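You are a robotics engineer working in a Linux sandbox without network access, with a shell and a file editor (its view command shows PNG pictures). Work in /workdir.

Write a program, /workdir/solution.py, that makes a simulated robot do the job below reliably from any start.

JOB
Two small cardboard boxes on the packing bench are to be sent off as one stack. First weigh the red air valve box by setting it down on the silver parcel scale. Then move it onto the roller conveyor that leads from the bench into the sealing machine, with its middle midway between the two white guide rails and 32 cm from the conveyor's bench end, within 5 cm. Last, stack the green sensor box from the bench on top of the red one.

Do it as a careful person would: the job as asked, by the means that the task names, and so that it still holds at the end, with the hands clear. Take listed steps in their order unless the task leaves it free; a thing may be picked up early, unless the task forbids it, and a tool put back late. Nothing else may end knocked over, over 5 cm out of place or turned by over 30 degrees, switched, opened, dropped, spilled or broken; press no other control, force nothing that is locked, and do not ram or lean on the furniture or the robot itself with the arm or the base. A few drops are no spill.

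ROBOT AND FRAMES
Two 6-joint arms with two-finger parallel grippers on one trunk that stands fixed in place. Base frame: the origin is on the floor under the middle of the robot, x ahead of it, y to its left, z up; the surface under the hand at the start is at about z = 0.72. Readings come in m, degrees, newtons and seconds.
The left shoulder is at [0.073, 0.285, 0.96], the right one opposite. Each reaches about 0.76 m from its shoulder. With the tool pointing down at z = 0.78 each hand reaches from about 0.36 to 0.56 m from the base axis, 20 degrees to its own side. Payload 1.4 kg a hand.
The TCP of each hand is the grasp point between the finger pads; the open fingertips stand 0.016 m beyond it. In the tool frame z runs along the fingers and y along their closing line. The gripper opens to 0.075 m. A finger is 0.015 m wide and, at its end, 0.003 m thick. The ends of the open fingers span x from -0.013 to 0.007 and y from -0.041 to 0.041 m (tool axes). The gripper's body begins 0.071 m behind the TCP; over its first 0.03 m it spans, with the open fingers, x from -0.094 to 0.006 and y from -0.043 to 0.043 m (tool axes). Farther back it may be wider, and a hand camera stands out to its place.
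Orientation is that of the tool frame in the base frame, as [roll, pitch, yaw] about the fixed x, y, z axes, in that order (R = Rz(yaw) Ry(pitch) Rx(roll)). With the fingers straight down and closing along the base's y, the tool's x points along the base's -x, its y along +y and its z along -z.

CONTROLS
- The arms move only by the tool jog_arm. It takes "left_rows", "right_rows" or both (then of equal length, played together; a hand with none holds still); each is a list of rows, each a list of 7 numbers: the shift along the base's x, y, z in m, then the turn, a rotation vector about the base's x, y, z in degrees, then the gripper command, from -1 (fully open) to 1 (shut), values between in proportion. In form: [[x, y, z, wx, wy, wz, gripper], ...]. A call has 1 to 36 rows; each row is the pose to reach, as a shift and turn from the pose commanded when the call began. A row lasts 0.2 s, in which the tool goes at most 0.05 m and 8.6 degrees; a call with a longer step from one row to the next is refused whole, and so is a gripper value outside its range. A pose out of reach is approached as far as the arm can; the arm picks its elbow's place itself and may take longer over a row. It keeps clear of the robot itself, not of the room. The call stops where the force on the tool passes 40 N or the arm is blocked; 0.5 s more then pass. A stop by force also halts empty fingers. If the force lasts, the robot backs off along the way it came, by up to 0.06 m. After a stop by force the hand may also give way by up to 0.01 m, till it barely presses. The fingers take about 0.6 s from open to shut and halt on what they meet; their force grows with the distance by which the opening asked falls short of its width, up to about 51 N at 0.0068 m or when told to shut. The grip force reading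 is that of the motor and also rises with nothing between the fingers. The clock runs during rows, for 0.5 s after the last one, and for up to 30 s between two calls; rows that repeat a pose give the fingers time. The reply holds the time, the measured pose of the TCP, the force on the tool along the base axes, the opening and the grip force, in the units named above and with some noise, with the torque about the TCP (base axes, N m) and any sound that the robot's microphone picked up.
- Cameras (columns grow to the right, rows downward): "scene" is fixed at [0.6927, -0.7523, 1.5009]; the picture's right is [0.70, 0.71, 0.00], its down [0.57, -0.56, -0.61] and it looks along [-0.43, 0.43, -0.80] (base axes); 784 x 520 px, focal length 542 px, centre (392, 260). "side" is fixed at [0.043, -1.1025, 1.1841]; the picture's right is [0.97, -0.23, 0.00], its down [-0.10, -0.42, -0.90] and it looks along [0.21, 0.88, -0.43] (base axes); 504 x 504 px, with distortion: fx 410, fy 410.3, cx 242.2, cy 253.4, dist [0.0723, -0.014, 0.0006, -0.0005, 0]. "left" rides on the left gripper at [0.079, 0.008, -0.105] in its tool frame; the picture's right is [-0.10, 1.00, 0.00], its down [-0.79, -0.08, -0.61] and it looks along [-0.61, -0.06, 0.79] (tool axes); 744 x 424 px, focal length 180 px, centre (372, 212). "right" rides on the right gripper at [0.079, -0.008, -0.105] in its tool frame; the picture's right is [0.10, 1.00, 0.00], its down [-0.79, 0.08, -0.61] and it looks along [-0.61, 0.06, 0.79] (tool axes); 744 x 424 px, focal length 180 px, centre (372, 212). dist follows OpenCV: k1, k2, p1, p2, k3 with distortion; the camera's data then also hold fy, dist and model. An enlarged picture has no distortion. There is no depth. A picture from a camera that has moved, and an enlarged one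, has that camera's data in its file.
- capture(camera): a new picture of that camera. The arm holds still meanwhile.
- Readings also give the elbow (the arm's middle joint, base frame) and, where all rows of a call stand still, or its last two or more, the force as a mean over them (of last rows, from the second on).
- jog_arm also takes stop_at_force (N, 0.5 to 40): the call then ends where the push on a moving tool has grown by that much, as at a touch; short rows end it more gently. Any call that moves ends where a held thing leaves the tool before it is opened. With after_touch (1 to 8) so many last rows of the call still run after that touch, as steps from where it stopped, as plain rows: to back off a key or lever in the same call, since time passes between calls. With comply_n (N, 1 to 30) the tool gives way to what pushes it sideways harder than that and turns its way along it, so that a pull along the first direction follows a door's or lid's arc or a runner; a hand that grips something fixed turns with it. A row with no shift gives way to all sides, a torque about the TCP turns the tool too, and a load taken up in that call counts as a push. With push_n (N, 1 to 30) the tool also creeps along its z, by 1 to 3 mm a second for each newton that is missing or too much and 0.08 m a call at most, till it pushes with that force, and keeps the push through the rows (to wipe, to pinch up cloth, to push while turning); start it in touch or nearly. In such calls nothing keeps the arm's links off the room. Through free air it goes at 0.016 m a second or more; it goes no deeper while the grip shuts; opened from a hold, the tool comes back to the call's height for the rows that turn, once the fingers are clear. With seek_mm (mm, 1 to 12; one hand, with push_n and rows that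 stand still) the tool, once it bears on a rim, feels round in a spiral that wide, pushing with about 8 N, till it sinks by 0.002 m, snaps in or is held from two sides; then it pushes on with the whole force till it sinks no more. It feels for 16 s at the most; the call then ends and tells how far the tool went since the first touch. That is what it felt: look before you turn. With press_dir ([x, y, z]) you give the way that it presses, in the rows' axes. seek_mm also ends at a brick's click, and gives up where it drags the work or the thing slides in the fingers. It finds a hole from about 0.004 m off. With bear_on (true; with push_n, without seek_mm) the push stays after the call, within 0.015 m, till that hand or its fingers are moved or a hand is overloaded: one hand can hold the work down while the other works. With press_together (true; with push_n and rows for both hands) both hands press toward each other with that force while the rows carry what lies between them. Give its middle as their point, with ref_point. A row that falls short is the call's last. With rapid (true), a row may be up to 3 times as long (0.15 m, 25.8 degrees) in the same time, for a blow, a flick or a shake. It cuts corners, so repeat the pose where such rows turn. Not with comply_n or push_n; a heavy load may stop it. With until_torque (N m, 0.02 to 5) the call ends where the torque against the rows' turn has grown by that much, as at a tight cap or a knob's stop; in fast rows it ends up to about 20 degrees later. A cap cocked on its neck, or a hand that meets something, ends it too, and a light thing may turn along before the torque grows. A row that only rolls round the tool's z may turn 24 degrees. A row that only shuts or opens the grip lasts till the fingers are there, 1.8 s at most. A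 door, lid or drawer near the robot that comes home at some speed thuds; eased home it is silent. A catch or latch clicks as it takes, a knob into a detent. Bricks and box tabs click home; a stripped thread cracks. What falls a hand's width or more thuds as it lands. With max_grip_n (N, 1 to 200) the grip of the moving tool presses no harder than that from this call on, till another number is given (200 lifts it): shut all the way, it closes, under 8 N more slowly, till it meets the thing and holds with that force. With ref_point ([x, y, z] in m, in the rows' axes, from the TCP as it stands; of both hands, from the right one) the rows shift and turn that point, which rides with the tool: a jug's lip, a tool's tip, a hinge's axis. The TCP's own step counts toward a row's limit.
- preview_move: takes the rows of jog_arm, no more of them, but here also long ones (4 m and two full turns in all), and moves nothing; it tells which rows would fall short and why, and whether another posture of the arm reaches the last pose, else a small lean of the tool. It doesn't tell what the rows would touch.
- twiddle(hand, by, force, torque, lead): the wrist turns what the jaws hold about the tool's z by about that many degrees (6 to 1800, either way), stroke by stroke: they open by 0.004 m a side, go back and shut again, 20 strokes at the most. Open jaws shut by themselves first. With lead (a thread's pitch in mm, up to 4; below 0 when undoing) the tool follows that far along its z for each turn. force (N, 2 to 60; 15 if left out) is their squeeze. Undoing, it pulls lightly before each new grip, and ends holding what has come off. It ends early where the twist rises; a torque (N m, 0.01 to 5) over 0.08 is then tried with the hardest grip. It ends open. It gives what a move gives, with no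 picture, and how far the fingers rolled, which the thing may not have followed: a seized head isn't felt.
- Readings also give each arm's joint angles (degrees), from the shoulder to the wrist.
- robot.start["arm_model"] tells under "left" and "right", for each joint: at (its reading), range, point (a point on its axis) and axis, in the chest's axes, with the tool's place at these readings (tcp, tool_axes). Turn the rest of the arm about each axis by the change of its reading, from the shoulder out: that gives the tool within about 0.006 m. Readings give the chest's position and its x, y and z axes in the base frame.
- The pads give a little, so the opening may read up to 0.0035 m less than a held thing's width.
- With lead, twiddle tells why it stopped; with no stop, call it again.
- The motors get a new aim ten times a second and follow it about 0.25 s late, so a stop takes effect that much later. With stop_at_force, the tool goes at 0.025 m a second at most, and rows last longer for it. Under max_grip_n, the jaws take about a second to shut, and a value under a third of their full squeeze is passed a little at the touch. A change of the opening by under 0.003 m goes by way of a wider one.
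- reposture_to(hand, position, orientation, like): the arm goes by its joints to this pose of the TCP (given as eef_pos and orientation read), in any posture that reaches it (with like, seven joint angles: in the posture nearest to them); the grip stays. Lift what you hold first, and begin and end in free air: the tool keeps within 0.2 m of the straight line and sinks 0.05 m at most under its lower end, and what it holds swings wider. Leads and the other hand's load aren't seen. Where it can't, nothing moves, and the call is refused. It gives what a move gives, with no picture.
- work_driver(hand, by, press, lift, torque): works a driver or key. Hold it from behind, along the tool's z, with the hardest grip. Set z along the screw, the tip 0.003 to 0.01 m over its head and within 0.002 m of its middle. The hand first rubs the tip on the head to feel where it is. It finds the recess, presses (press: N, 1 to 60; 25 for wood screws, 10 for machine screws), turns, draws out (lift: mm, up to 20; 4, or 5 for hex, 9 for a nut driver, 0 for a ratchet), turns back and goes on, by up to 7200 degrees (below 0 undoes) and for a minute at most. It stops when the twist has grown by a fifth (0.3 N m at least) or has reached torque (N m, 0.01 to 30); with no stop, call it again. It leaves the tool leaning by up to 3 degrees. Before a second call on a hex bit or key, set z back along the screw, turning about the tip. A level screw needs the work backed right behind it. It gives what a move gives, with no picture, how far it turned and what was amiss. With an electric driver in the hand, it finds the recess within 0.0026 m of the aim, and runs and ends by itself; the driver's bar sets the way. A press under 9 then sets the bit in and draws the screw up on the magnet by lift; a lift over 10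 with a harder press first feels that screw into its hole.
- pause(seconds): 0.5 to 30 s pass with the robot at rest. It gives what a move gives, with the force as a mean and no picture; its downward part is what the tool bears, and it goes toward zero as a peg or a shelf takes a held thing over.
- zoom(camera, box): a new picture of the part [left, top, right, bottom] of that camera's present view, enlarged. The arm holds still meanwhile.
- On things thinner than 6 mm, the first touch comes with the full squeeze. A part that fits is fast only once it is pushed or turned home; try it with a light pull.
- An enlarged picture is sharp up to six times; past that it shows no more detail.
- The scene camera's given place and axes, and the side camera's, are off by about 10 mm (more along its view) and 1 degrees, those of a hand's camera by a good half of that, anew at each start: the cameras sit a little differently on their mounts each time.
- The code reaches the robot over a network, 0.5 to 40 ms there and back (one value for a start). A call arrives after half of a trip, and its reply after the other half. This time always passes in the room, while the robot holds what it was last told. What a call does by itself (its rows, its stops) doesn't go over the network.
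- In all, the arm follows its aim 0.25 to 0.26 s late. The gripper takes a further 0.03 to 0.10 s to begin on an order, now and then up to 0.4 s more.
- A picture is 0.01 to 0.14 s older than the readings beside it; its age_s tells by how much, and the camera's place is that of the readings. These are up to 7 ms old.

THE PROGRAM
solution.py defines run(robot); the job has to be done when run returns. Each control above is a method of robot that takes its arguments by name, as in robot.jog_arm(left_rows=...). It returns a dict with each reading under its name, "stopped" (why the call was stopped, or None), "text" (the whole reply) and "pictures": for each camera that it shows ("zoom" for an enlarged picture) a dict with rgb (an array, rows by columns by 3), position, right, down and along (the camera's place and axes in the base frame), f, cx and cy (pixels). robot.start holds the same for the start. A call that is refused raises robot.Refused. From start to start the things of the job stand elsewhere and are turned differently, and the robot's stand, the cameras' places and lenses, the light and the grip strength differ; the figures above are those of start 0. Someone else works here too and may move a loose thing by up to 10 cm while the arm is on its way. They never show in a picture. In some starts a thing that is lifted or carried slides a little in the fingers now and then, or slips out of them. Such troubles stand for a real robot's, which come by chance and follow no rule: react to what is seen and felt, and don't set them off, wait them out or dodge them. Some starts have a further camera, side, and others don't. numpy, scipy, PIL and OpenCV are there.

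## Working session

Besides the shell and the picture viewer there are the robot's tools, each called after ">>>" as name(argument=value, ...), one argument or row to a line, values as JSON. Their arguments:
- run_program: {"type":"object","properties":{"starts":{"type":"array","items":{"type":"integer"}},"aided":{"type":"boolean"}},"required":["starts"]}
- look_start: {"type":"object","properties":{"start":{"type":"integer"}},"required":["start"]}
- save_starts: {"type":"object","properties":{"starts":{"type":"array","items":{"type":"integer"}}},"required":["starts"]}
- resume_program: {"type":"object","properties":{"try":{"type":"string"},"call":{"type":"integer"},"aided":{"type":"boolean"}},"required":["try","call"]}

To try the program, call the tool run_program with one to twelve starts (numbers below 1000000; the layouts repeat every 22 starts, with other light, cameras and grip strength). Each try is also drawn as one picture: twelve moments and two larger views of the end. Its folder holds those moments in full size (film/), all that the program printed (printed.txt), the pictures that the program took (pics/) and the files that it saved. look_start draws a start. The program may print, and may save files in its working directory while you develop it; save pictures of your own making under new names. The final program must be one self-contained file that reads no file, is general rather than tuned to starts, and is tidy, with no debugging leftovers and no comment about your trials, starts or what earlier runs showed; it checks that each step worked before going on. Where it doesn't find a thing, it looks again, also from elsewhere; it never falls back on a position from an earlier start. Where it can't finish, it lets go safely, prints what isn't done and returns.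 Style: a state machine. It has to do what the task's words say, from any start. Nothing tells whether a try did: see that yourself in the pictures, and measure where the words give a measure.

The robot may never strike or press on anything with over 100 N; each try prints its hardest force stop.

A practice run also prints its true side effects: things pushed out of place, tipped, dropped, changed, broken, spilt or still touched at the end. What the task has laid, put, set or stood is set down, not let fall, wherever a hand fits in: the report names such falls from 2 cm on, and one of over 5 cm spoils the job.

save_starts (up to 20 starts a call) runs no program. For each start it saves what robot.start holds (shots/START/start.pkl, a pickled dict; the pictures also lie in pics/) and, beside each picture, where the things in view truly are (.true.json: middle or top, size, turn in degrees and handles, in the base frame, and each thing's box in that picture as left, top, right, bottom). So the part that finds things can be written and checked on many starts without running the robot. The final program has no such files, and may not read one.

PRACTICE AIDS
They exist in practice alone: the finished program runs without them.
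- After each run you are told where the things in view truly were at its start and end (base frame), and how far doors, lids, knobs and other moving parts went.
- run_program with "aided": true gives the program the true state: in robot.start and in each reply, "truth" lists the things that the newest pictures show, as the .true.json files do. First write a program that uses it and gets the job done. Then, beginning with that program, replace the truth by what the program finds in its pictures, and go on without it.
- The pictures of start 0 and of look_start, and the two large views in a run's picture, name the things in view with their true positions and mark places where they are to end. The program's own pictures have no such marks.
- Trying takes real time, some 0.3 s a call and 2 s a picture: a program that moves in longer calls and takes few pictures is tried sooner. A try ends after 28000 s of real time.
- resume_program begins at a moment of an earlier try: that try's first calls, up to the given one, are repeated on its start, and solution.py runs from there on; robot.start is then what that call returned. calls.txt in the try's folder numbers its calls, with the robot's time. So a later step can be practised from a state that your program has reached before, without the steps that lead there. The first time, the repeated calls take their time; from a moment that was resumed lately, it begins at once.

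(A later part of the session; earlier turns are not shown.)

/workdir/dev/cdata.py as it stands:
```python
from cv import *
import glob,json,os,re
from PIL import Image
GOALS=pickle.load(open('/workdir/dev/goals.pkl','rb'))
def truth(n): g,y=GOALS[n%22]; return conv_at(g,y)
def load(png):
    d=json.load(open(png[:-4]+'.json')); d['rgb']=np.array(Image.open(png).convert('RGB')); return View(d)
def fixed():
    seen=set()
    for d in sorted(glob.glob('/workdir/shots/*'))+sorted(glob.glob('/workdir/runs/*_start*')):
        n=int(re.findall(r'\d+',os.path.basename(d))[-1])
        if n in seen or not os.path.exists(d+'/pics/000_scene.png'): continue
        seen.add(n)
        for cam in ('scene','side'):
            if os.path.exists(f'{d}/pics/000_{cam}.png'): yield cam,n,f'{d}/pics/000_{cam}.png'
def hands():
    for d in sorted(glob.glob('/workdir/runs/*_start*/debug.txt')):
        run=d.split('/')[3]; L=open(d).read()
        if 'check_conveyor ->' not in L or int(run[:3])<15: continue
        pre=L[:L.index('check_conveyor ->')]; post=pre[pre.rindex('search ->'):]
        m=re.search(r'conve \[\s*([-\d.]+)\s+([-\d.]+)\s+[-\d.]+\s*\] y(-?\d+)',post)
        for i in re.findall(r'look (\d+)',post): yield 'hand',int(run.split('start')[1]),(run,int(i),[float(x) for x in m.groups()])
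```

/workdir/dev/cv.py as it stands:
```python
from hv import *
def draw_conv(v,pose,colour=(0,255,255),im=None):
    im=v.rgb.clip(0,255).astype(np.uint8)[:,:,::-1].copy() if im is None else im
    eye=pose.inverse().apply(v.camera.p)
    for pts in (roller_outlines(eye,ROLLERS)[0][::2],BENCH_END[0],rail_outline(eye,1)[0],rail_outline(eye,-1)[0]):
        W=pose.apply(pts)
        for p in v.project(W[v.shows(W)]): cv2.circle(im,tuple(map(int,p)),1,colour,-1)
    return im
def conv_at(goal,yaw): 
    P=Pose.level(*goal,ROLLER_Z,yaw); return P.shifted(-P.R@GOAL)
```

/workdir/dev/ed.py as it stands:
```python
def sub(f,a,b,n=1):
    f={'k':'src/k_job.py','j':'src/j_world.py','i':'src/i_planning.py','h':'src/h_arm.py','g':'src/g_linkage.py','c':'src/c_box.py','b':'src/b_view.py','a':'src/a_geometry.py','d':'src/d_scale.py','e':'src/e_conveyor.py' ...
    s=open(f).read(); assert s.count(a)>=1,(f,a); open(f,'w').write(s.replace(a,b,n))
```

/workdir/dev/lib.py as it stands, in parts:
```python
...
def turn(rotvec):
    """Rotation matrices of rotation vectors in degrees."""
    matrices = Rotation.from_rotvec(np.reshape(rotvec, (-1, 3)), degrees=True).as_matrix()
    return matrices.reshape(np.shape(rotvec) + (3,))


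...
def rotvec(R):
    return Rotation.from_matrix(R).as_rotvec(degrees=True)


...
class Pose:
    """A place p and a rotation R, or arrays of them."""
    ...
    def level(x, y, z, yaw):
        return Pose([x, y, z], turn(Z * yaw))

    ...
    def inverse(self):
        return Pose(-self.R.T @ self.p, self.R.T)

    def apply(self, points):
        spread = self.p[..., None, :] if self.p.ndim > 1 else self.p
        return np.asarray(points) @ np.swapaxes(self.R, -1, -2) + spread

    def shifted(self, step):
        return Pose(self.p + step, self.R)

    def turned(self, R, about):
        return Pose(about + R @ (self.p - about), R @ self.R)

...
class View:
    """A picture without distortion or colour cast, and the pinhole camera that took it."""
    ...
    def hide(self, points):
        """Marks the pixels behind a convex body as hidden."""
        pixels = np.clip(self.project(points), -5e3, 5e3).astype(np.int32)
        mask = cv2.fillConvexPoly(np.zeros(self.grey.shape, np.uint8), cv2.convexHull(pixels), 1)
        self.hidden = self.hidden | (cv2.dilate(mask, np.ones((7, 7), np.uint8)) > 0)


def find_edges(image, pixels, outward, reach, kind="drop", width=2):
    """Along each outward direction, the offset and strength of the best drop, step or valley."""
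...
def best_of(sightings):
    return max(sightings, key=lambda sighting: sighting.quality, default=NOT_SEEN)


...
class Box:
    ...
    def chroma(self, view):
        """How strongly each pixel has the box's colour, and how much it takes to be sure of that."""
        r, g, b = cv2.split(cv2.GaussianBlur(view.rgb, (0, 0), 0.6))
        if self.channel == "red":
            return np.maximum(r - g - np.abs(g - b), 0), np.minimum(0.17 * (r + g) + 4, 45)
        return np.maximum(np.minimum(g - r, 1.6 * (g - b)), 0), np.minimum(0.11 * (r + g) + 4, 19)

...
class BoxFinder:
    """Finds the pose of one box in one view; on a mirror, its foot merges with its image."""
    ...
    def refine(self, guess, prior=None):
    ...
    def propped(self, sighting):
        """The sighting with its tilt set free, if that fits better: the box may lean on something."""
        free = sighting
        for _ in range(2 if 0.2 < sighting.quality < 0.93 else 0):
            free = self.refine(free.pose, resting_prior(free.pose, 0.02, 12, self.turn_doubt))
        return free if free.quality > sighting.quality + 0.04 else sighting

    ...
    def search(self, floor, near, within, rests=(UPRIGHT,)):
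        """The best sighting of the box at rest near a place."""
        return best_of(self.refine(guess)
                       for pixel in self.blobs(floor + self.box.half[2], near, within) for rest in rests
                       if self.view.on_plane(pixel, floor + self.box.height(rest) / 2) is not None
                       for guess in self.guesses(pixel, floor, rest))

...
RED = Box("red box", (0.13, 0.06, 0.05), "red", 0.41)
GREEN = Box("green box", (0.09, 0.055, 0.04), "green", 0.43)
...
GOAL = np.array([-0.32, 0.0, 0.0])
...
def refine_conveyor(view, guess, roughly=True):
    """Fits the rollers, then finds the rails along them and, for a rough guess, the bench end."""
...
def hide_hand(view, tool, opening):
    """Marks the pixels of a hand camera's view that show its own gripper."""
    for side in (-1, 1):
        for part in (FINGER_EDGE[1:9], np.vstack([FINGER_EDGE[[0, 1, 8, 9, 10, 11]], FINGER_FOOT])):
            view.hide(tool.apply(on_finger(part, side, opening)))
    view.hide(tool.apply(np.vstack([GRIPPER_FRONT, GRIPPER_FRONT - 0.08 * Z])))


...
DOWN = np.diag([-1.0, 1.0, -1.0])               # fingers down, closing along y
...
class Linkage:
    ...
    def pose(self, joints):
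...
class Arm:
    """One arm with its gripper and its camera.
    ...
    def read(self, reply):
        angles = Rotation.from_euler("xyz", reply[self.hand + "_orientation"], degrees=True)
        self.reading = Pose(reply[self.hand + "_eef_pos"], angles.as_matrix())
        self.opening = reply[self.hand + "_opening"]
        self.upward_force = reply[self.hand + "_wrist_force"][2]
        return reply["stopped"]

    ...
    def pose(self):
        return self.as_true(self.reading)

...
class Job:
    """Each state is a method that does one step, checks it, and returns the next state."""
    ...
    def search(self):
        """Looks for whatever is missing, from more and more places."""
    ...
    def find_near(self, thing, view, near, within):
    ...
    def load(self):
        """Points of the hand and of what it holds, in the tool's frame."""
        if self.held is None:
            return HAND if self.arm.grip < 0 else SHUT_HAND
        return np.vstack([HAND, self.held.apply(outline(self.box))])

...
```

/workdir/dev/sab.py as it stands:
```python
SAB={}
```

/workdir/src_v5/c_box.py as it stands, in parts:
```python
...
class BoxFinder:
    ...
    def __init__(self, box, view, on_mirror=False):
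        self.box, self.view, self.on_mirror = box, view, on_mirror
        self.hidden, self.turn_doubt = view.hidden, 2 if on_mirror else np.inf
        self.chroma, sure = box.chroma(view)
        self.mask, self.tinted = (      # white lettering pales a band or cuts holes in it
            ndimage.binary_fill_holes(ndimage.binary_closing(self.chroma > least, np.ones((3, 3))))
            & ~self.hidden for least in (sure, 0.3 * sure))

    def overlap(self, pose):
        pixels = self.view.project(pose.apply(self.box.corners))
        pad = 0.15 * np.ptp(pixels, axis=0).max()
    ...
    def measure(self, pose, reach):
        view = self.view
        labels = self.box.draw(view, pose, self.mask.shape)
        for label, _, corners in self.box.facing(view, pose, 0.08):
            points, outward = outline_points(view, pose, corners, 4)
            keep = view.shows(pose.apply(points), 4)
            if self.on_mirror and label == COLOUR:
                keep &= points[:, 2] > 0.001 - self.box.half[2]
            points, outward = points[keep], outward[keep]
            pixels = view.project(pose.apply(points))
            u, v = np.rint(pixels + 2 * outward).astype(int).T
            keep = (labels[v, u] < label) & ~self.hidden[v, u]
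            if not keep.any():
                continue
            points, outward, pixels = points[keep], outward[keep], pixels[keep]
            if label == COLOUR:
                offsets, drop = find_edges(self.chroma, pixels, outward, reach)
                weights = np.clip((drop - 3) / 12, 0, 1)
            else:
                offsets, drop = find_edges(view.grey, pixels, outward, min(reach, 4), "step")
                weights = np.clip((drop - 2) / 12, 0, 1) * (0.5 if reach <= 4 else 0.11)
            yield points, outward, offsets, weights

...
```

View /workdir/dev/s1.png

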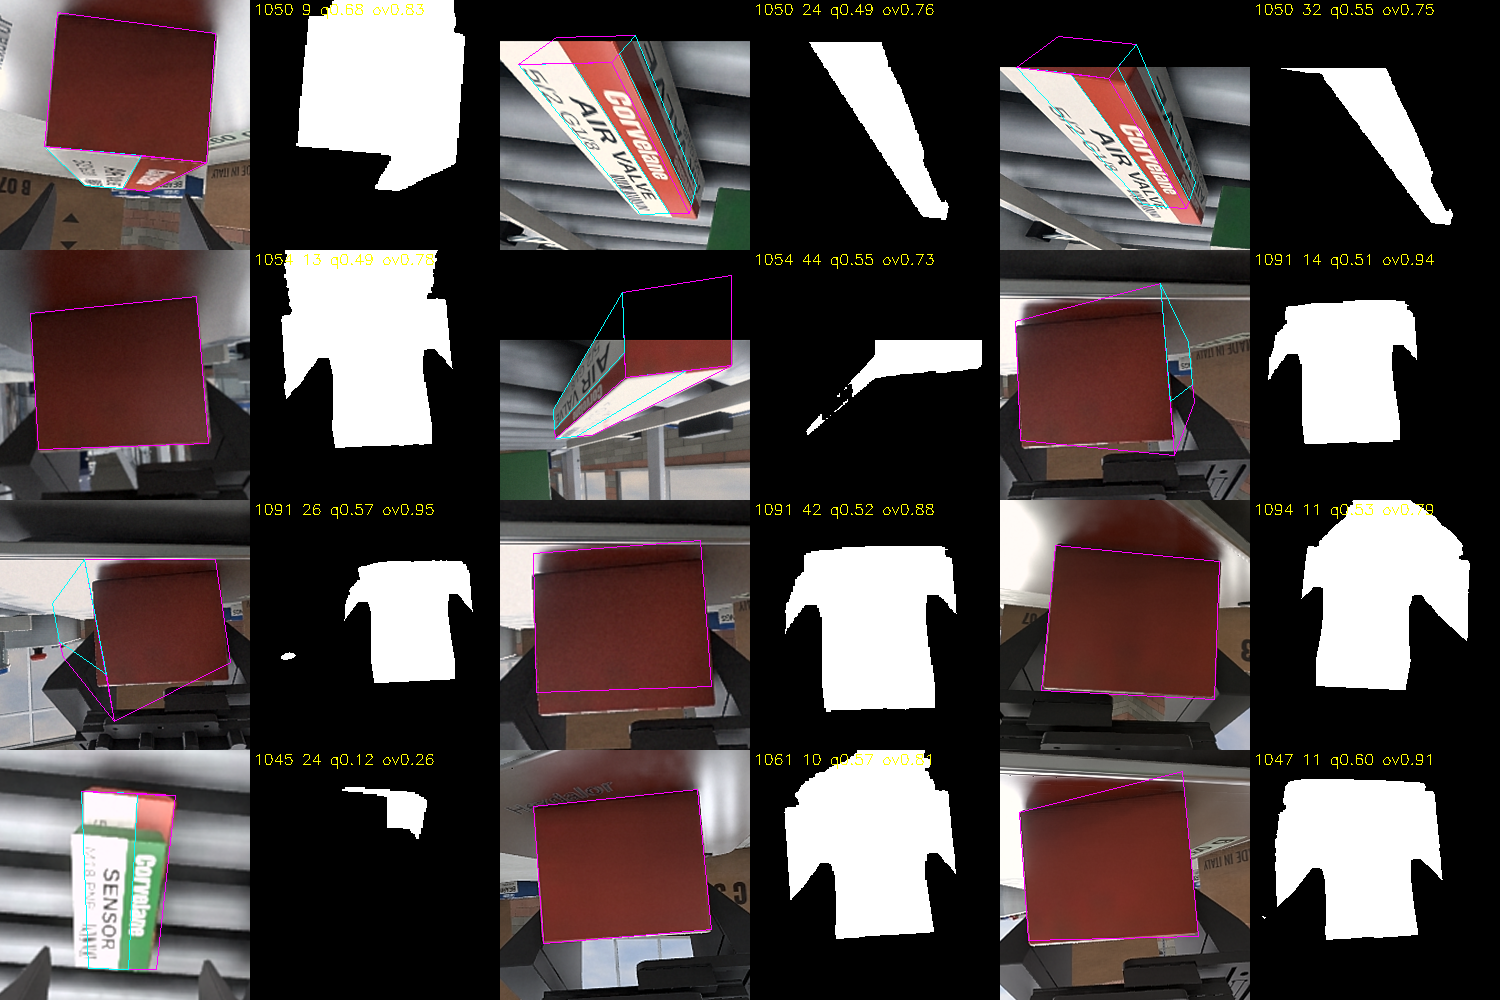

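```bash
cd /workdir; cat > dev/t_f0.py <<'EOF'
# benchmark cases: (run, view, box, logged pose, held pose or None, state)
from cdata import *
num=lambda s:np.array([float(x) for x in re.findall(r'-?\d+\.?\d*',s)])
C=[]
for d in sorted(glob.glob('runs/0[23]*_start*/debug.txt')):
    run=d.split('/')[1]
    if int(run[:3])<21: continue
    L=open(d).read().split('\n')
    for i,l in enumerate(L):
        m=re.match(r'\s+sight True (red|green).*? \[(.*?)\] y(-?\d+) l(\d+).* q \[(.*?)\]',l)
        if not m or int(m[4])>20: continue
        k=next(k for k in range(i,-1,-1) if ' look ' in L[k]); vi=int(re.search(r'look (\d+)',L[k])[1])
        h=next((x for x in L[k:i] if x.strip().startswith('held')),None); st=next(x for x in L[i:] if '->' in x).split()[0]
        if st=='finish': continue
        held=None if h is None else [num(x) for x in re.findall(r'\[(.*?)\]',h)[:2]]
        C.append((run,vi,m[1],num(m[2])/1000,float(m[3]),held,st,num(m[5])[1]))
rng=np.random.default_rng(0)
look=[c for c in C if c[6]=='carry']; rest=[c for c in C if c[6]!='carry']; rest=[rest[i] for i in sorted(rng.choice(len(rest),220,replace=False))]
out=[]; cache={}
for c in look+rest:
    if c[0] not in cache: cache={c[0]:pickle.load(open(f'runs/{c[0]}/views.pkl','rb'))}
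    d=cache[c[0]][c[1]]; out.append((c,{k:d[k] for k in ('rgb','cam','tool','opening','f')}))
for i in (127,157):
    v=load(f'runs/035_start1112/pics/{i}_right.png'); st=pickle.load(open('shots/1112/start.pkl','rb'))
    class R: start=st
    a=Arm(R,'right',0); T=v.camera@a.mount.inverse(); cam=T@Pose([0.0033,-0.0017,0.0026],np.eye(3)).inverse()@a.mount
    out.append((('035_start1112',i,'red',np.array([0.117,-0.617,0.754]),-1.,[np.array([-2,0,2.]),np.zeros(3)],'carry',60),dict(rgb=v.rgb.clip(0,255).astype(np.uint8),cam=(cam.p,cam.R),tool=(T.p,T.R),opening=0.054,f=v.f)))
pickle.dump(out,open('dev/fitcases.pkl','wb')); print(len(look),len(out))
EOF
python dev/t_f0.py
cat > dev/t_f1.py <<'EOF'
from cdata import *
from multiprocessing import Pool
import lib
CASES=pickle.load(open('dev/fitcases.pkl','rb'))
def make(i):
    c,d=CASES[i]; p,R=d['cam']; v=View(dict(rgb=d['rgb'],f=d['f'],cx=372,cy=212,position=p,right=R[:,0],down=R[:,1],along=R[:,2])); v.doubt=0.01,4
    T=Pose(*d['tool']); hide_hand(v,T,d['opening'])
    if c[5]: v.hide((T@Pose(c[5][0]/1000,turn(c[5][1])@DOWN)).apply(GREEN.corners))
    return c,v,(RED if c[2]=='red' else GREEN),T
def perturbed(P,T,rng):
    return P.turned(turn(rng.normal(0,2,3)*[1,1,0.5]),T.p).shifted(rng.normal(0,0.005,3)*[1,1,1.3])
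def ref(i):
    cv2.setNumThreads(1); c,v,box,T=make(i); F=BoxFinder(box,v,abs(c[3][2]-0.765)<0.002); rng=np.random.default_rng(i); P=Pose.level(*c[3],c[4])
    s=best_of([F.refine(P)]+[F.refine(perturbed(P,T,rng)) for _ in range(8)]); s=best_of([s,F.refine(s.pose)])
    return s.pose.p,s.pose.R,s.quality
if __name__=='__main__':
    R=Pool(2).map(ref,range(len(CASES))); pickle.dump(R,open('dev/fitref.pkl','wb'))
    for kind in (True,False): print(np.percentile([r[2] for r,c in zip(R,CASES) if (c[0][6]=='carry')==kind],[0,2,10,50]))
EOF
time python dev/t_f1.py
```

```text
73 295
[0.549 0.571 0.925 0.972]
[0.452 0.722 0.896 0.985]
real	0m29.939s
user	0m57.862s
sys	0m0.843s
```

```bash
cd /workdir; cat > dev/t_f2.py <<'EOF'
from t_f1 import *
REF=pickle.load(open('dev/fitref.pkl','rb'))
class Var(BoxFinder):
    def __init__(s,box,view,mirror,mode):
        super().__init__(box,view,mirror); s.mode=mode; s.raw=s.chroma; _,sure=box.chroma(view)
        inner=ndimage.binary_erosion(s.mask,iterations=2)
        if mode[0]=='sat': s.coarse=np.maximum(np.minimum(s.raw,mode[1]*sure),inner*mode[1]*sure).astype(np.float32)
        if mode[0]=='rel': s.coarse=(25*np.maximum(np.minimum(s.raw/sure,mode[1]),inner*mode[1])).astype(np.float32)
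        if mode[0]=='rel0': s.coarse=(25*np.minimum(s.raw/sure,mode[1])).astype(np.float32)
    def measure(s,pose,reach):
        s.chroma=s.coarse if s.mode[0]!='old' and reach>s.mode[2] else s.raw
        return super().measure(pose,reach)
def work(a):
    i,modes=a; cv2.setNumThreads(1); c,v,box,T=make(i); P=Pose(*REF[i][:2]); out=[]
    for mode in modes:
        F=Var(box,v,abs(c[3][2]-0.765)<0.002,mode); rng=np.random.default_rng(1000+i); o=[]
        for _ in range(6 if c[6]=='carry' else 3):
            s=F.propped(F.refine(perturbed(P,T,rng))); o.append((np.linalg.norm(s.pose.p-P.p)*1000,np.linalg.norm(rotvec(s.pose.R@P.R.T)),s.quality))
        out.append(o)
    return np.array(out)
if __name__=='__main__':
    modes=eval(sys.argv[1]); R=Pool(2).map(work,[(i,modes) for i in range(len(CASES))]); pickle.dump((modes,R),open('dev/fitres.pkl','wb'))
    for kind in (True,False):
        A=np.concatenate([r for r,c,f in zip(R,CASES,REF) if (c[0][6]=='carry')==kind and f[2]>0.7],axis=1)
        for m,a in zip(modes,A):
            bad=(a[:,0]>5)|(a[:,1]>4)
            print('lookout' if kind else 'other',m,len(a),'bad',bad.sum(),'bad&q>.45',(bad&(a[:,2]>.45)).sum(),'bad&q>.7',(bad&(a[:,2]>.7)).sum(),'q<.7',(a[:,2]<.7).sum(),'median err',np.median(a[:,:2],0).round(2))
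    for r,c,f in zip(R,CASES,REF):
        if c[0][6]=='carry' and f[2]<=0.7: print(c[0][:2],round(f[2],2),r[:,:,2].max(1).round(2))
EOF
time python dev/t_f2.py "[('old',),('sat',2,4),('rel',2,4),('rel0',2,4),('rel',1.5,4),('rel',2,3.01)]"
```

```text
lookout ('old',) 432 bad 17 bad&q>.45 17 bad&q>.7 4 q<.7 13 median err [0.06 0.07]
lookout ('sat', 2, 4) 432 bad 12 bad&q>.45 11 bad&q>.7 2 q<.7 10 median err [0.06 0.08]
lookout ('rel', 2, 4) 432 bad 4 bad&q>.45 4 bad&q>.7 1 q<.7 3 median err [0.06 0.08]
lookout ('rel0', 2, 4) 432 bad 7 bad&q>.45 4 bad&q>.7 2 q<.7 5 median err [0.07 0.08]
lookout ('rel', 1.5, 4) 432 bad 3 bad&q>.45 3 bad&q>.7 1 q<.7 2 median err [0.07 0.08]
lookout ('rel', 2, 3.01) 432 bad 4 bad&q>.45 4 bad&q>.7 1 q<.7 3 median err [0.06 0.08]
other ('old',) 645 bad 29 bad&q>.45 10 bad&q>.7 6 q<.7 25 median err [0.14 0.28]
other ('sat', 2, 4) 645 bad 21 bad&q>.45 9 bad&q>.7 8 q<.7 15 median err [0.15 0.27]
other ('rel', 2, 4) 645 bad 22 bad&q>.45 10 bad&q>.7 7 q<.7 16 median err [0.16 0.29]
other ('rel0', 2, 4) 645 bad 28 bad&q>.45 8 bad&q>.7 5 q<.7 25 median err [0.15 0.28]
other ('rel', 1.5, 4) 645 bad 22 bad&q>.45 8 bad&q>.7 6 q<.7 16 median err [0.15 0.28]
other ('rel', 2, 3.01) 645 bad 22 bad&q>.45 9 bad&q>.7 7 q<.7 16 median err [0.16 0.29]
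('027_start1050', 24) 0.55 [0.56 0.57 0.85 0.91 0.92 0.54]
('027_start1050', 32) 0.59 [0.58 0.58 0.94 0.94 0.94 0.94]
('027_start1054', 44) 0.55 [0.55 0.54 0.53 0.54 0.54 0.53]
real	2m8.315s
user	3m46.344s
sys	0m8.296s
```

```bash
cd /workdir; python - <<'EOF'
import sys; sys.path.insert(0,'dev')
from ed import sub
s=open('src/c_box.py').read()
if 'self.evened' not in s:
    sub('c','''            & ~self.hidden for least in (sure, 0.3 * sure))
''','''            & ~self.hidden for least in (sure, 0.3 * sure))
        inner = ndimage.binary_erosion(self.mask, iterations=2)     # a coarse fit sees no letters or
        self.evened = 25 * np.where(inner, 1.5, np.minimum(self.chroma / sure, 1.5))    # shaded faces
''')
    sub('c','''                offsets, drop = find_edges(self.chroma, pixels, outward, reach)
''','''                image = self.chroma if reach <= 4 else self.evened
                offsets, drop = find_edges(image, pixels, outward, reach)
''')
    sub('c','''        inner = ndimage.binary_erosion(self.mask, iterations=2)     # a coarse fit sees no letters or
        self.evened = 25 * np.where(inner, 1.5, np.minimum(self.chroma / sure, 1.5))    # shaded faces
''','''        self.evened = 25 * np.minimum(self.chroma / sure, 1.5)      # without shading or lettering
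        self.evened[ndimage.binary_erosion(self.mask, iterations=2)] = 25 * 1.5
''')
EOF
sh dev/build.sh; cat > dev/t_d1.py <<'EOF'
from cdata import *
np.set_printoptions(precision=1)
class R: start=pickle.load(open('shots/1112/start.pkl','rb'))
job=Job(R); job.conveyor_checked=True; W=job.world; W.poses.update({'scale':Pose.level(0.58,-0.482,0.74,0),GREEN:Pose.level(.68,-.16,.742,0)})
W.poses['conveyor']=conv_at([0.110,-0.604],0); place=np.array([0.115,-0.618,0.745])
for f in ('078_scene','079_side'):
    v=load(f'runs/035_start1112/pics/{f}.png'); red=job.find_near(RED,v,place,0.06)
    for sh in (0,1):
        c=refine_conveyor(v,W.poses['conveyor'].shifted(sh*(red.pose.p-place)*[1,1,0])); print(f,round(red.quality,2),round(c.quality,2),(red.pose.p-c.pose.apply(GOAL))*1000)
EOF
python dev/t_d1.py
```

```text
078_scene 0.47 0.75 [10.1  7.3 38.5]
078_scene 0.47 0.76 [ 9.7  7.5 37.8]
079_side 0.98 0.59 [  1.4 -11.7  24.7]
079_side 0.98 0.59 [  1.6 -11.8  24.7]
```

```bash
cd /workdir && wc -l src/* && ls dev && cat dev/build.sh dev/ed.py
```

```text
  124 src/a_geometry.py
  189 src/b_view.py
  207 src/c_box.py
   81 src/d_scale.py
  125 src/e_conveyor.py
   47 src/f_fingers.py
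   79 src/g_linkage.py
  158 src/h_arm.py
  219 src/i_planning.py
  171 src/j_world.py
  564 src/k_job.py
 1964 total
after.sh
brief.sh
build.sh
calib.py
cand.pkl
cand2.pkl
cdata.py
common.py
cv.py
debug.py
ed.py
exp_drag.py
final_035.py
finger.py
finger2.py
fitcases.pkl
fitref.pkl
fitres.pkl
goals.pkl
hv.py
kin.py
lib.py
mean_left.npy
mean_right.npy
mirror_new.pkl
mirror_old.pkl
mksab.py
p_conv.py
probe.py
redoff.pkl
s1.png
s2.png
sab.py
sheet.png
sheet.py
sum.sh
t_1079.py
t_1091.py
t_1112.py
t_box.py
t_box2.py
t_box3.py
t_box4.py
t_c1.py
t_c2.py
t_c3.py
t_c4.py
t_c5.py
t_c6.py
t_c7.py
t_conv.py
t_d1.py
t_drag.py
t_f0.py
t_f1.py
t_f2.py
t_fall.py
t_far.py
t_fing.py
t_g1.py
t_graze.py
t_hand.py
t_lean.py
t_low.py
t_m2.py
t_m3.py
t_mirror.py
t_off.py
t_p4.py
t_plan.py
t_q.py
t_rail.py
t_rel.py
t_right.py
t_scale.py
t_w1.py
t_x.py
tab.py
views.png
views.py
vv.py
x_conv.py
cd /workdir; cat src/[a-y]_*.py > dev/lib.py
if [ "$1" = final ]; then cp dev/lib.py solution.py; elif [ "$1" = debug ]; then cat dev/lib.py dev/debug.py dev/sab.py > solution.py; fi
def sub(f,a,b,n=1):
    f={'k':'src/k_job.py','j':'src/j_world.py','i':'src/i_planning.py','h':'src/h_arm.py','g':'src/g_linkage.py','c':'src/c_box.py','b':'src/b_view.py','a':'src/a_geometry.py','d':'src/d_scale.py','e':'src/e_conveyor.py','f':'src/f_fingers.py','dbg':'dev/debug.py'}.get(f,f)
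    s=open(f).read(); assert s.count(a)>=1,(f,a); open(f,'w').write(s.replace(a,b,n))
```

```bash
cd /workdir && cat src/k_job.py
```

```text
# ------------------------------------------------------------------------------- state machine

WORK_AREA, WORK_RADIUS = np.array([0.35, -0.15, BENCH_Z]), 0.62
SURE, LIKELY = 0.7, 0.45        # qualities of a sighting
HOVER, CLOSE = 0.095, 0.045     # heights of the hand above a grasp
CARRY = 0.042                   # height of a held box above its place
AWKWARD = 3.0                   # the cost of a grasp above which sliding the box is thought of
MAX_STEPS, MAX_DRAGS = 200, 12


def name_of(thing):
    return getattr(thing, "name", thing)


class Job:
    """Each state is a method that does one step, checks it, and returns the next state."""

    def __init__(self, robot):
        self.robot, self.world = robot, World()
        self.arms = [Arm(robot, "right", 0), Arm(robot, "left", 30)]
        self.box = self.destination = None
        self.hold = None        # the planned pose of the tool in the box's frame
        self.held = None        # while the box is in the hand, its pose in the tool's frame
        self.drag = None        # the planned way to slide the box
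        self.dragged_from = []  # the places from which that has been begun
        self.lost = None        # a thing that has gone missing, and its last pose
        self.last_stop = HOME   # where the hand was when a move last failed
        self.conveyor_checked = False
        self.second_looks = 0   # taken from beside the place for the box in the hand
        self.visits = Counter()

    def run(self):
        state = self.search
        for _ in range(MAX_STEPS):
            self.visits[state.__name__] += 1
            try:
                state = state()
            except (Blocked, self.robot.Refused, ValueError, cv2.error) as trouble:
                print(f"{state.__name__}: {trouble}")
                state = self.recover
            if state is None:
                return
        self.give_up()

    # States

    def search(self):
        """Looks for whatever is missing, from more and more places."""
        world = self.world
        best = {thing: NOT_SEEN for thing, pose in world.poses.items() if pose is None}
        for camera, view in self.viewpoints():
            for thing in [thing for thing in best if world.poses[thing] is None]:
                bench = best["scale"].pose if "scale" in best else world.poses["scale"]
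                best[thing] = best_of([best[thing], self.find(thing, camera, view, bench)])
                if best[thing].quality > (LIKELY if thing == "conveyor" else SURE):
                    world.poses[thing] = world.settled(thing, best[thing].pose)
            if all(pose is not None for pose in world.poses.values()):
                break
        for thing, sighting in best.items():
            if sighting.quality < LIKELY:
                print(f"The {name_of(thing)} is nowhere to be seen.")
                return self.give_up
            world.poses[thing] = world.settled(thing, sighting.pose)
        if self.held is not None:
            return self.carry
        return self.choose if self.conveyor_checked else self.check_conveyor

    def look_again(self):
        """Looks for a thing that has just gone missing around its last place."""
        thing, last = self.lost
        view = self.survey(last.p)
        sighting = self.find_near(thing, view, last.p, 0.25)
        if sighting.quality < SURE:
            return self.search
        self.note(thing, sighting.pose, view)
        return self.choose if self.held is None else self.carry

    def check_conveyor(self):
        """Measures the conveyor with a hand camera, until two views agree on where it begins."""
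        world, rough, best = self.world, self.world.poses["conveyor"], NOT_SEEN
        ends = [rough.p]
        for along, length in ((-0.15, 0.2), (-0.05, 0.1), (-0.25, 0.28)):
            spot = rough.apply(along * X)
            arm = self.use(min(self.arms, key=lambda arm: flat_distance(arm.linkage.base, spot)))
            away = flat_distance(arm.linkage.base, spot) - length
            self.travel(arm.stretched(heading(spot - arm.linkage.base), np.clip(away, 0.24, 0.4), 0.96))
            view = arm.look()
            sighting = refine_conveyor(view, rough)
            if sighting.quality > 0.55:
                pose = arm.learn(sighting.pose, view)
                pose = pose.turned(turn(Z * np.clip(wrap(rough.yaw - pose.yaw), -4, 4)), arm.reading.p)
                pose = Pose.level(*pose.p[:2], ROLLER_Z, pose.yaw)
                is_alone = np.abs(pose.inverse().apply(ends)[:, 0]).min() > ROLLER_PITCH / 2
                best = best_of([best, Sighting(pose, sighting.quality - 0.3 * is_alone)])
                ends.append(pose.p)
            if best.quality > SURE:
                break
        if best is not NOT_SEEN:
            world.poses["conveyor"] = best.pose
            shift = (best.pose.p - rough.p) * [1, 1, 0]
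            if not self.conveyor_checked and np.linalg.norm(shift) < 0.045:
                for thing in (RED, GREEN, "scale"):     # they were found by the same fixed camera
                    world.poses[thing] = world.poses[thing].shifted(shift)
        elif self.visits["check_conveyor"] == 1:
            world.poses["conveyor"] = None
            return self.search
        self.conveyor_checked = True
        return self.choose

    def choose(self):
        """Decides which box is to go where next."""
        world = self.world
        for box in (RED, GREEN):
            world.note_clear_place(box)
        if not world.weighed:
            self.box, self.destination = RED, "scale"
        elif world.red_on_goal() and world.green_on_red():
            return self.finish
        elif world.red_on_goal():
            self.box, self.destination = GREEN, RED
        elif flat_distance(world.poses[GREEN].p, world.goal) < 0.1:
            self.box, self.destination = GREEN, "bench"
        else:
            self.box, self.destination = RED, "conveyor"
        return self.approach

    def approach(self):
        """Brings a hand above the box, until the box is seen where the plan expects it."""
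        world, box = self.world, self.box
        expected, obstacles = world.poses[box], world.obstacles(box)
        targets = world.targets(self.arms, box, self.destination)
        pick = plan_pick(self.arms, box, expected, targets, obstacles)
        if pick.cost > AWKWARD and len(self.dragged_from) < MAX_DRAGS:
            shifts, costs = world.shifts(self.arms, box, targets)
            self.drag = plan_drag(self.arms, box, expected, shifts, costs, obstacles)
            in_vain = sum(flat_distance(place, expected.p) < 0.025 for place in self.dragged_from)
            if self.drag.cost + 1.5 * in_vain < pick.cost:
                return self.after_look(self.survey(expected.p), self.draw_nearer)
        if not np.isfinite(pick.cost):
            return self.after_look(self.survey(expected.p), self.give_up)
        self.hold, arm = pick.hold, self.use(pick.arm)
        self.travel(arm.within_reach(raised(expected @ self.hold, HOVER)))
        return self.after_look(arm.look(), self.grasp)

    def draw_nearer(self):
        """Hooks a box that cannot be gripped where it lies, and slides it to a better place."""
        world, box, arm = self.world, self.box, self.use(self.drag.arm)
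        hook, stroke = self.drag.hook, self.drag.shift / np.ceil(np.linalg.norm(self.drag.shift) / 0.04)
        self.dragged_from.append(world.poses[box].p)
        arm.set_grip(1, max_grip_n=GRIP_FORCE)
        self.travel(arm.within_reach(hook.shifted(world.poses[box].p + 0.055 * Z)))
        for above in (0.04, 0.02):
            tool = hook.shifted(world.poses[box].p + above * Z)
            arm.follow([arm.within_reach(tool, 0.001)], 0.01, 0.004)
            if not self.is_in_place(box, arm.look()):
                break
        else:
            start = world.poses[box].p
            arm.lower(arm.within_reach(hook.shifted(start - 0.008 * Z), 0.001))
            for _ in range(6):
                arm.follow([arm.pose.shifted(stroke)], 0.007, 0.03)
                world.poses[box] = world.poses[box].shifted(stroke * 0.8)
                follows = self.is_in_place(box, arm.look())
                if not follows or np.linalg.norm(start + self.drag.shift - world.poses[box].p) < 0.025:
                    break
        arm.follow([arm.within_reach(arm.pose.shifted(0.07 * Z))], 0.015)
        arm.set_grip(-1)
        return self.after_look(self.survey(world.poses[box].p), self.choose)

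    def grasp(self):
        """Lowers the open fingers around the box, shuts them, and lifts it."""
        world, box, arm = self.world, self.box, self.arm
        for height, step in ((CLOSE, 0.015), (0.0, 0.006)):
            tool = raised(world.poses[box] @ self.hold, height)
            arm.follow([arm.within_reach(tool, 0.001)], step, 0.0025)
            if not self.is_in_place(box, arm.look()):
                self.withdraw()
                return self.after_look(arm.look(), self.choose)
        arm.set_grip(1, max_grip_n=GRIP_FORCE)
        if not self.is_gripping():
            raise Blocked(f"the fingers missed the {box.name}")
        self.held = arm.pose.inverse() @ world.poses[box]
        self.held.p[1], self.second_looks = 0, 0
        self.withdraw()
        self.sight_held(arm.look())
        return self.carry if self.is_held_well() else self.regrip

    def regrip(self):
        """Puts a box that has slid in the fingers back down, for a new grip."""
        self.put_down()
        return self.after_look(self.arm.look(), self.choose)

    def carry(self):
        """Takes the box toward its place, and looks at that place from beside it."""
        world, arm = self.world, self.arm
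        target, support = self.pick_target()
        if target is None:
            return self.regrip
        if support in ("scale", RED):
            self.travel(self.lookout(target))
            view = arm.look()
            self.sight_held(view)
            if not self.sight(support, view):
                return self.lose(support)
            if support is RED and not world.red_on_goal():
                self.destination = "bench"
        return self.set_down

    def set_down(self):
        """Lowers the box onto its place and lets go."""
        world, box, arm = self.world, self.box, self.arm
        for attempt in range(3):
            target, support = self.pick_target()
            if target is None:
                return self.regrip
            above = arm.within_reach((target @ self.held.inverse()).shifted(CARRY * Z))
            if attempt and arm.pose.is_near(above, 0.02, 10):
                break
            self.travel(above)
            view = arm.look()
            self.sight_held(view)
            if not self.confirm(support, view) and self.second_looks < 2:
                self.second_looks += 1
                return self.carry
        tool = target @ self.held.inverse()
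        arm.follow([arm.within_reach(tool.shifted(0.014 * Z), 0.001)], 0.012, 0.003)
        beyond, within = (0.005, 0.018) if target.lean < 5 else (0.028, 0.03)   # to tip, it must touch
        arm.lower(tool.shifted(-beyond * Z))
        if not arm.pose.is_near(tool, within, 8):
            raise Blocked(f"the {box.name} did not come down on its place")
        self.let_go()
        return self.check_placing

    def check_placing(self):
        """Sees where the box has come to rest; on the scale it is left time to be weighed."""
        world, box, arm = self.world, self.box, self.arm
        arm.wait(2.0 if self.destination == "scale" else 0.5)
        view = arm.look()
        if not self.sight(box, view):
            return self.lose(box)
        if self.destination == "scale" and world.red_on_scale():
            print("The red box is weighed.")
            world.weighed = True
        if self.destination == "conveyor" and world.rests_on(RED, world.goal, 0.035):
            return self.check_delivery
        return self.choose

    def check_delivery(self):
        """Measures the red box's place again, in a fixed camera's picture of it and the conveyor."""
        world, place = self.world, self.world.poses[RED].p
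        self.park(self.arm)
        world.delivered = place - RED.half[2] * Z
        for _, view in self.fixed_views() if self.visits["check_delivery"] < 3 else ():
            red = self.find_near(RED, view, place, 0.06)
            conveyor = refine_conveyor(view, world.poses["conveyor"])
            if min(red.quality, conveyor.quality) < 0.6:
                continue
            if flat_distance(red.pose.p, conveyor.pose.apply(GOAL)) < 0.035:
                break
            seen = conveyor.pose.shifted(place - red.pose.p)
            world.poses["conveyor"], world.delivered = world.settled("conveyor", seen), None
            return self.check_conveyor
        return self.choose

    def recover(self):
        """After a stopped move: finds out whether the box is still in the hand, and backs off."""
        if self.visits["recover"] > 12:
            return self.give_up
        self.arm.wait(1.0)
        if self.held is not None and not self.is_gripping():
            print(f"The {self.box.name} has left the hand.")
            self.world.poses[self.box], self.held = self.arm.pose @ self.held, None
            self.arm.set_grip(-1)
            return self.lose(self.box)
        if self.held is None:
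            self.arm.set_grip(-1)
        is_stuck = self.arm.pose.is_near(self.last_stop, 0.01, 3)
        self.last_stop = self.arm.pose
        if is_stuck and self.held is None:
            self.arm.unwind()
        elif self.arm.pose.p[2] < BENCH_Z + HOVER:
            self.withdraw()
        if any(pose is None for pose in self.world.poses.values()):
            return self.search
        return self.choose if self.held is None else self.carry

    def finish(self):
        """Makes sure that the stack stands as it should, and takes the hands away."""
        world, is_first = self.world, self.visits["finish"] == 1
        view = self.arm.look() if is_first else self.survey(world.poses[GREEN].p)
        if not self.sight(GREEN, view):
            return self.lose(GREEN)
        red_shows = self.sight(RED, view)   # where it does not, the green box's height tells of it
        stands = world.red_on_goal() and world.green_on_red(0.02)
        if is_first and not (red_shows and stands):
            return self.finish
        if not stands:
            return self.choose
        self.park(self.arm)
        print("Done: the red box is weighed and lies on the conveyor, with the green box on top.")
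        return None

    def give_up(self):
        """Sets down what the hand holds, takes the hand away and tells what is not done."""
        world, arm = self.world, self.arm
        try:
            if self.held is not None:
                self.put_down()
            arm.set_grip(-1)
            self.park(arm)
        except (Blocked, self.robot.Refused) as trouble:
            print(f"give_up: {trouble}")
        print("Not done:", "; ".join(world.steps_left()) or "the last check")
        return None

    def after_look(self, view, state):
        """That state, if a view shows the box where it is expected; else the state that sees to it."""
        expected = self.world.poses[self.box]
        if not self.sight(self.box, view):
            return self.lose(self.box)
        return state if self.world.poses[self.box].is_near(expected, 0.02, 12) else self.choose

    def lose(self, thing):
        self.lost, self.world.poses[thing] = (thing, self.world.poses[thing]), None
        return self.look_again

    # Looking

    def fixed_views(self):
        for camera in ("scene", "side"):
            if camera in self.robot.start["pictures"]:
                yield camera, View(self.robot.capture(camera=camera)["pictures"][camera])

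    def viewpoints(self):
        """Views from the fixed cameras, again with the arms out of their way, then from the hands."""
        for again in (False, True):
            yield from self.fixed_views()
            yield self.arm.hand, self.hand_view()
            if not again and self.held is None:
                for arm in self.arms:
                    self.park(arm)
        for arm in self.arms if self.held is None else [self.arm]:
            for direction in (0, -45, -85, 35) if arm.hand == "right" else (0, -40, 35):
                self.use(arm)
                self.travel(arm.stretched(direction if direction > -80 else -75, 0.3, 0.96))
                yield arm.hand, self.hand_view()

    def survey(self, place):
        """A hand's view of a place from above and from the shoulder's side."""
        if self.held is None:
            self.use(min(self.arms, key=lambda arm: flat_distance(arm.linkage.base, place)
                         + 0.08 * arm.is_parked))
        arm, away = self.arm, place - self.arm.linkage.base
        length = np.hypot(*away[:2]) - 0.06
        self.travel(arm.within_reach(arm.stretched(heading(away), max(length, 0.22), 0.89,
                                                   np.interp(length, (0.4, 0.6), (0, 35)))))
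        return self.hand_view()

    def hand_view(self):
        view = self.arm.look()
        if self.held is not None:
            view.hide((self.arm.pose @ self.held).apply(self.box.corners))
        return view

    def find(self, thing, camera, view, bench):
        """The best sighting of a thing anywhere in a view, checked enlarged if it is doubtful."""
        if thing == "conveyor":
            return find_conveyor(view, WORK_AREA - 0.1 * Y, 0.55, bench.p) if bench else NOT_SEEN
        sighting = self.find_near(thing, view, WORK_AREA, WORK_RADIUS)
        if 0.2 < sighting.quality <= SURE:
            middle = view.project(sighting.pose.p)
            half = (0.17 if thing == "scale" else 0.11) * view.f / view.depth(sighting.pose.p)
            box = np.clip([middle - half, middle + half], 0, view.size).astype(int).ravel().tolist()
            zoom = View(self.robot.zoom(camera=camera, box=box)["pictures"]["zoom"], like=view)
            sighting = self.find_near(thing, zoom, sighting.pose.p, 0.05)
        return sighting

    def find_near(self, thing, view, near, within):
        if thing == "scale":
            return find_scale(view, near, within)
        floor = self.world.floor(thing, near) if within < 0.3 else BENCH_Z
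        finder = self.finder(thing, view, floor)
        best = finder.propped(finder.search(floor, near, within))
        for rests, sunk in ((FALLEN, 0), (WEDGED, 0.015)):
            if best.quality <= SURE and (rests is FALLEN or self.conveyor_checked):
                other = finder.propped(finder.search(floor - sunk, near, within, rests))
                best = other if other.quality > best.quality + 0.15 else best
        return best

    def finder(self, box, view, floor):
        """A finder for a box on a floor; a green box that lies on the red one is hidden from it."""
        green = self.world.poses[GREEN]
        if box is RED and self.held is None and green and green.p[2] > ROLLER_Z + RED.size[2]:
            view.hide(green.apply(GREEN.corners))
        return BoxFinder(box, view, on_mirror=floor == SCALE_Z)

    def sight(self, thing, view):
        """Finds a thing again in a hand's view, at or near its last place; tells whether it did."""
        last = self.world.poses[thing]
        if thing == "scale":
            sighting = refine_scale(view, last)
        else:
            finder = self.finder(thing, view, self.world.floor(thing, last.p))
            sighting = finder.propped(finder.refine(last))
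            if sighting.quality < SURE and finder.overlap(last) > 0.88:     # it has not moved
                return True
        if sighting.quality < SURE:
            other = self.find_near(thing, view, last.p, 0.16)
            if thing != "scale" and other.pose is not None:     # its plain end looks alike all round
                unturned = finder.refine(Pose(other.pose.p, last.R))
                other = unturned if unturned.quality > other.quality - 0.03 else other
            to_beat = sighting.quality + 0.05 if sighting.quality > LIKELY else LIKELY
            if other.quality > to_beat and (other.quality > 0.6 or other.pose.is_near(last, 0.04, 30)):
                sighting = other
        if sighting.quality > LIKELY:
            self.note(thing, sighting.pose, view)
        return sighting.quality > LIKELY

    def is_in_place(self, box, view):
        expected = self.world.poses[box]
        return self.sight(box, view) and self.world.poses[box].is_near(expected, 0.02, 15)

    def note(self, thing, pose, view):
        """Keeps the pose in which a hand's view shows a thing at rest."""
        if thing == "scale":
            self.world.poses[thing] = self.world.settled(thing, self.arm.learn(pose, view))
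        else:
            self.world.poses[thing] = self.arm.learn(pose, view, self.world.settled(thing, pose).p[2])

    def sight_held(self, view):
        """Finds the box between the fingers, and hides it from what else is sought in the view."""
        if not self.is_gripping():
            raise Blocked("the hand is empty")
        tool = self.arm.pose
        sighting = BoxFinder(self.box, view).in_hand(tool, tool @ self.held)
        if sighting.quality > 0.35:
            self.held = tool.inverse() @ sighting.pose
        view.hide((tool @ self.held).apply(self.box.corners))

    def confirm(self, support, view):
        """Refines the pose of a support from above it; tells whether it is still there."""
        if support == "bench":
            return True
        poses, last = self.world.poses, self.world.poses[support]
        if support == "conveyor":
            sighting = refine_conveyor(view, last, roughly=False)
            shift = last.inverse().apply(sighting.pose.apply(GOAL)) - GOAL
            if sighting.quality > 0.3:      # a long shift comes from the wrong roller or rail edge
                poses[support] = last.shifted(last.R @ (shift * (np.abs(shift) < [0.02, 0.025, 0])))
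            return True
        sighting = refine_scale(view, last) if support == "scale" else BoxFinder(RED, view).refine(last)
        shift = (sighting.pose.p - last.p) * [1, 1, 0]
        if sighting.quality < 0.35 or np.linalg.norm(shift) > 0.022:
            return False
        if support is RED:
            poses[support] = self.arm.learn(sighting.pose, view, last.p[2])
        else:
            poses[support] = last.shifted(shift)
        return True

    def is_gripping(self):
        if self.held is None:
            return 0.035 < self.arm.opening < 0.068
        return abs(self.arm.opening - self.box.size[np.abs(self.held.R[1]).argmax()]) < 0.007

    def is_held_well(self):
        """Whether the pads still lie on the box's sides."""
        pads = self.held.inverse().apply(0.004 * Z)
        return np.all(np.abs(pads) < self.box.half)

    # Moving

    def use(self, arm):
        """Makes an arm the working one, with the other out of its way."""
        for other in self.arms:
            if other is not arm:
                self.park(other)
        self.arm = arm
        return arm

    def park(self, arm):
        if not arm.is_parked:
            self.travel(arm.parking, arm)

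    def load(self):
        """Points of the hand and of what it holds, in the tool's frame."""
        if self.held is None:
            return HAND if self.arm.grip < 0 else SHUT_HAND
        return np.vstack([HAND, self.held.apply(outline(self.box))])

    def travel(self, end, arm=None):
        """Swings the hand to a pose, over the known things; a box is carried low, in case it slips."""
        arm = arm or self.arm
        start, obstacles = arm.pose, self.world.obstacles(self.box if self.held else None)
        lowest, margin = (min, 0.025) if self.held else (max, 0.015)
        for lift in np.arange(0, 0.15, 0.01):
            height = lowest(start.p[2], end.p[2]) + lift
            first, last = (arm.within_reach(pose.shifted((height - pose.p[2]) * Z))
                           for pose in (start, end))
            path = arm.sweep(first, last)
            sagging = Pose.stack([first, *path]).shifted(-margin * Z)
            if (clearance(sagging, self.load(), obstacles).min() > 0.015
                    and sagging.apply(self.load())[..., 2].min() > BENCH_Z):
                break
        arm.follow([first, *path, end], 0.03 if self.held else 0.04)

    def withdraw(self):
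        """Lifts the hand clear of the box, or the box clear of what it lay on."""
        arm, tool = self.arm, self.arm.pose
        if self.held is None:
            path = [raised(tool, CLOSE), raised(tool, HOVER)]
        else:
            path = [tool.shifted(CARRY * Z)]
        arm.follow([arm.within_reach(pose, 0.001) for pose in path], 0.015)

    def put_down(self):
        """Lowers the box onto what is under it, level if the hand can hold it so, and lets go."""
        world, box, arm = self.world, self.box, self.arm
        pose = arm.pose @ self.held
        level = world.settled(box, pose) @ self.held.inverse()
        if np.isfinite(effort(arm, Pose.stack([level]), world.obstacles(box))[0]):
            arm.follow([Pose(arm.pose.p, level.R)], 0.015)
            pose = arm.pose @ self.held
        drop = pose.apply(box.corners)[:, 2].min() - world.floor(box, pose.p)
        arm.lower(arm.pose.shifted(-(drop + 0.005) * Z))
        self.let_go()

    def let_go(self):
        self.world.poses[self.box] = self.world.settled(self.box, self.arm.pose @ self.held)
        self.held = None
        self.arm.release()
        self.withdraw()

    def pick_target(self):
        """The best place for the box as it is held now, and what that place is on."""
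        world, box, arm = self.world, self.box, self.arm
        targets = world.targets(self.arms, box, self.destination).both_ways()
        hold = self.held.inverse()
        costs = placing_costs(arm, Pose.stack([hold]), targets, world.obstacles(box))[:, 0]
        tools = targets.poses @ hold
        costs += arm.way_cost(tools) + np.minimum(np.linalg.norm(tools.p - arm.pose.p, axis=1), 0.1)
        if not np.isfinite(costs).any():
            return None, None
        target = targets.poses[costs.argmin()]
        return target, "bench" if world.floor(box, target.p) == BENCH_Z else self.destination

    def lookout(self, target):
        """A pose from which the place for the held box shows beside that box."""
        arm, tool = self.arm, target @ self.held.inverse()
        aside = 0.15 if self.destination == "scale" else 0.11
        options = [arm.within_reach(tool.shifted(CARRY * Z + side * aside * target.R[:, 1]))
                   for side in (-1, 1)]

        def cost(pose):
            room = clearance(pose, self.load(), self.world.obstacles(self.box))
            way = flat_distance(pose.p, arm.reading.p) + flat_distance(pose.p, arm.linkage.base) / 2
            return way + (room < 0.02 or arm.spare(pose) < 0)

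        return min(options, key=cost)


def run(robot):
    Job(robot).run()
```

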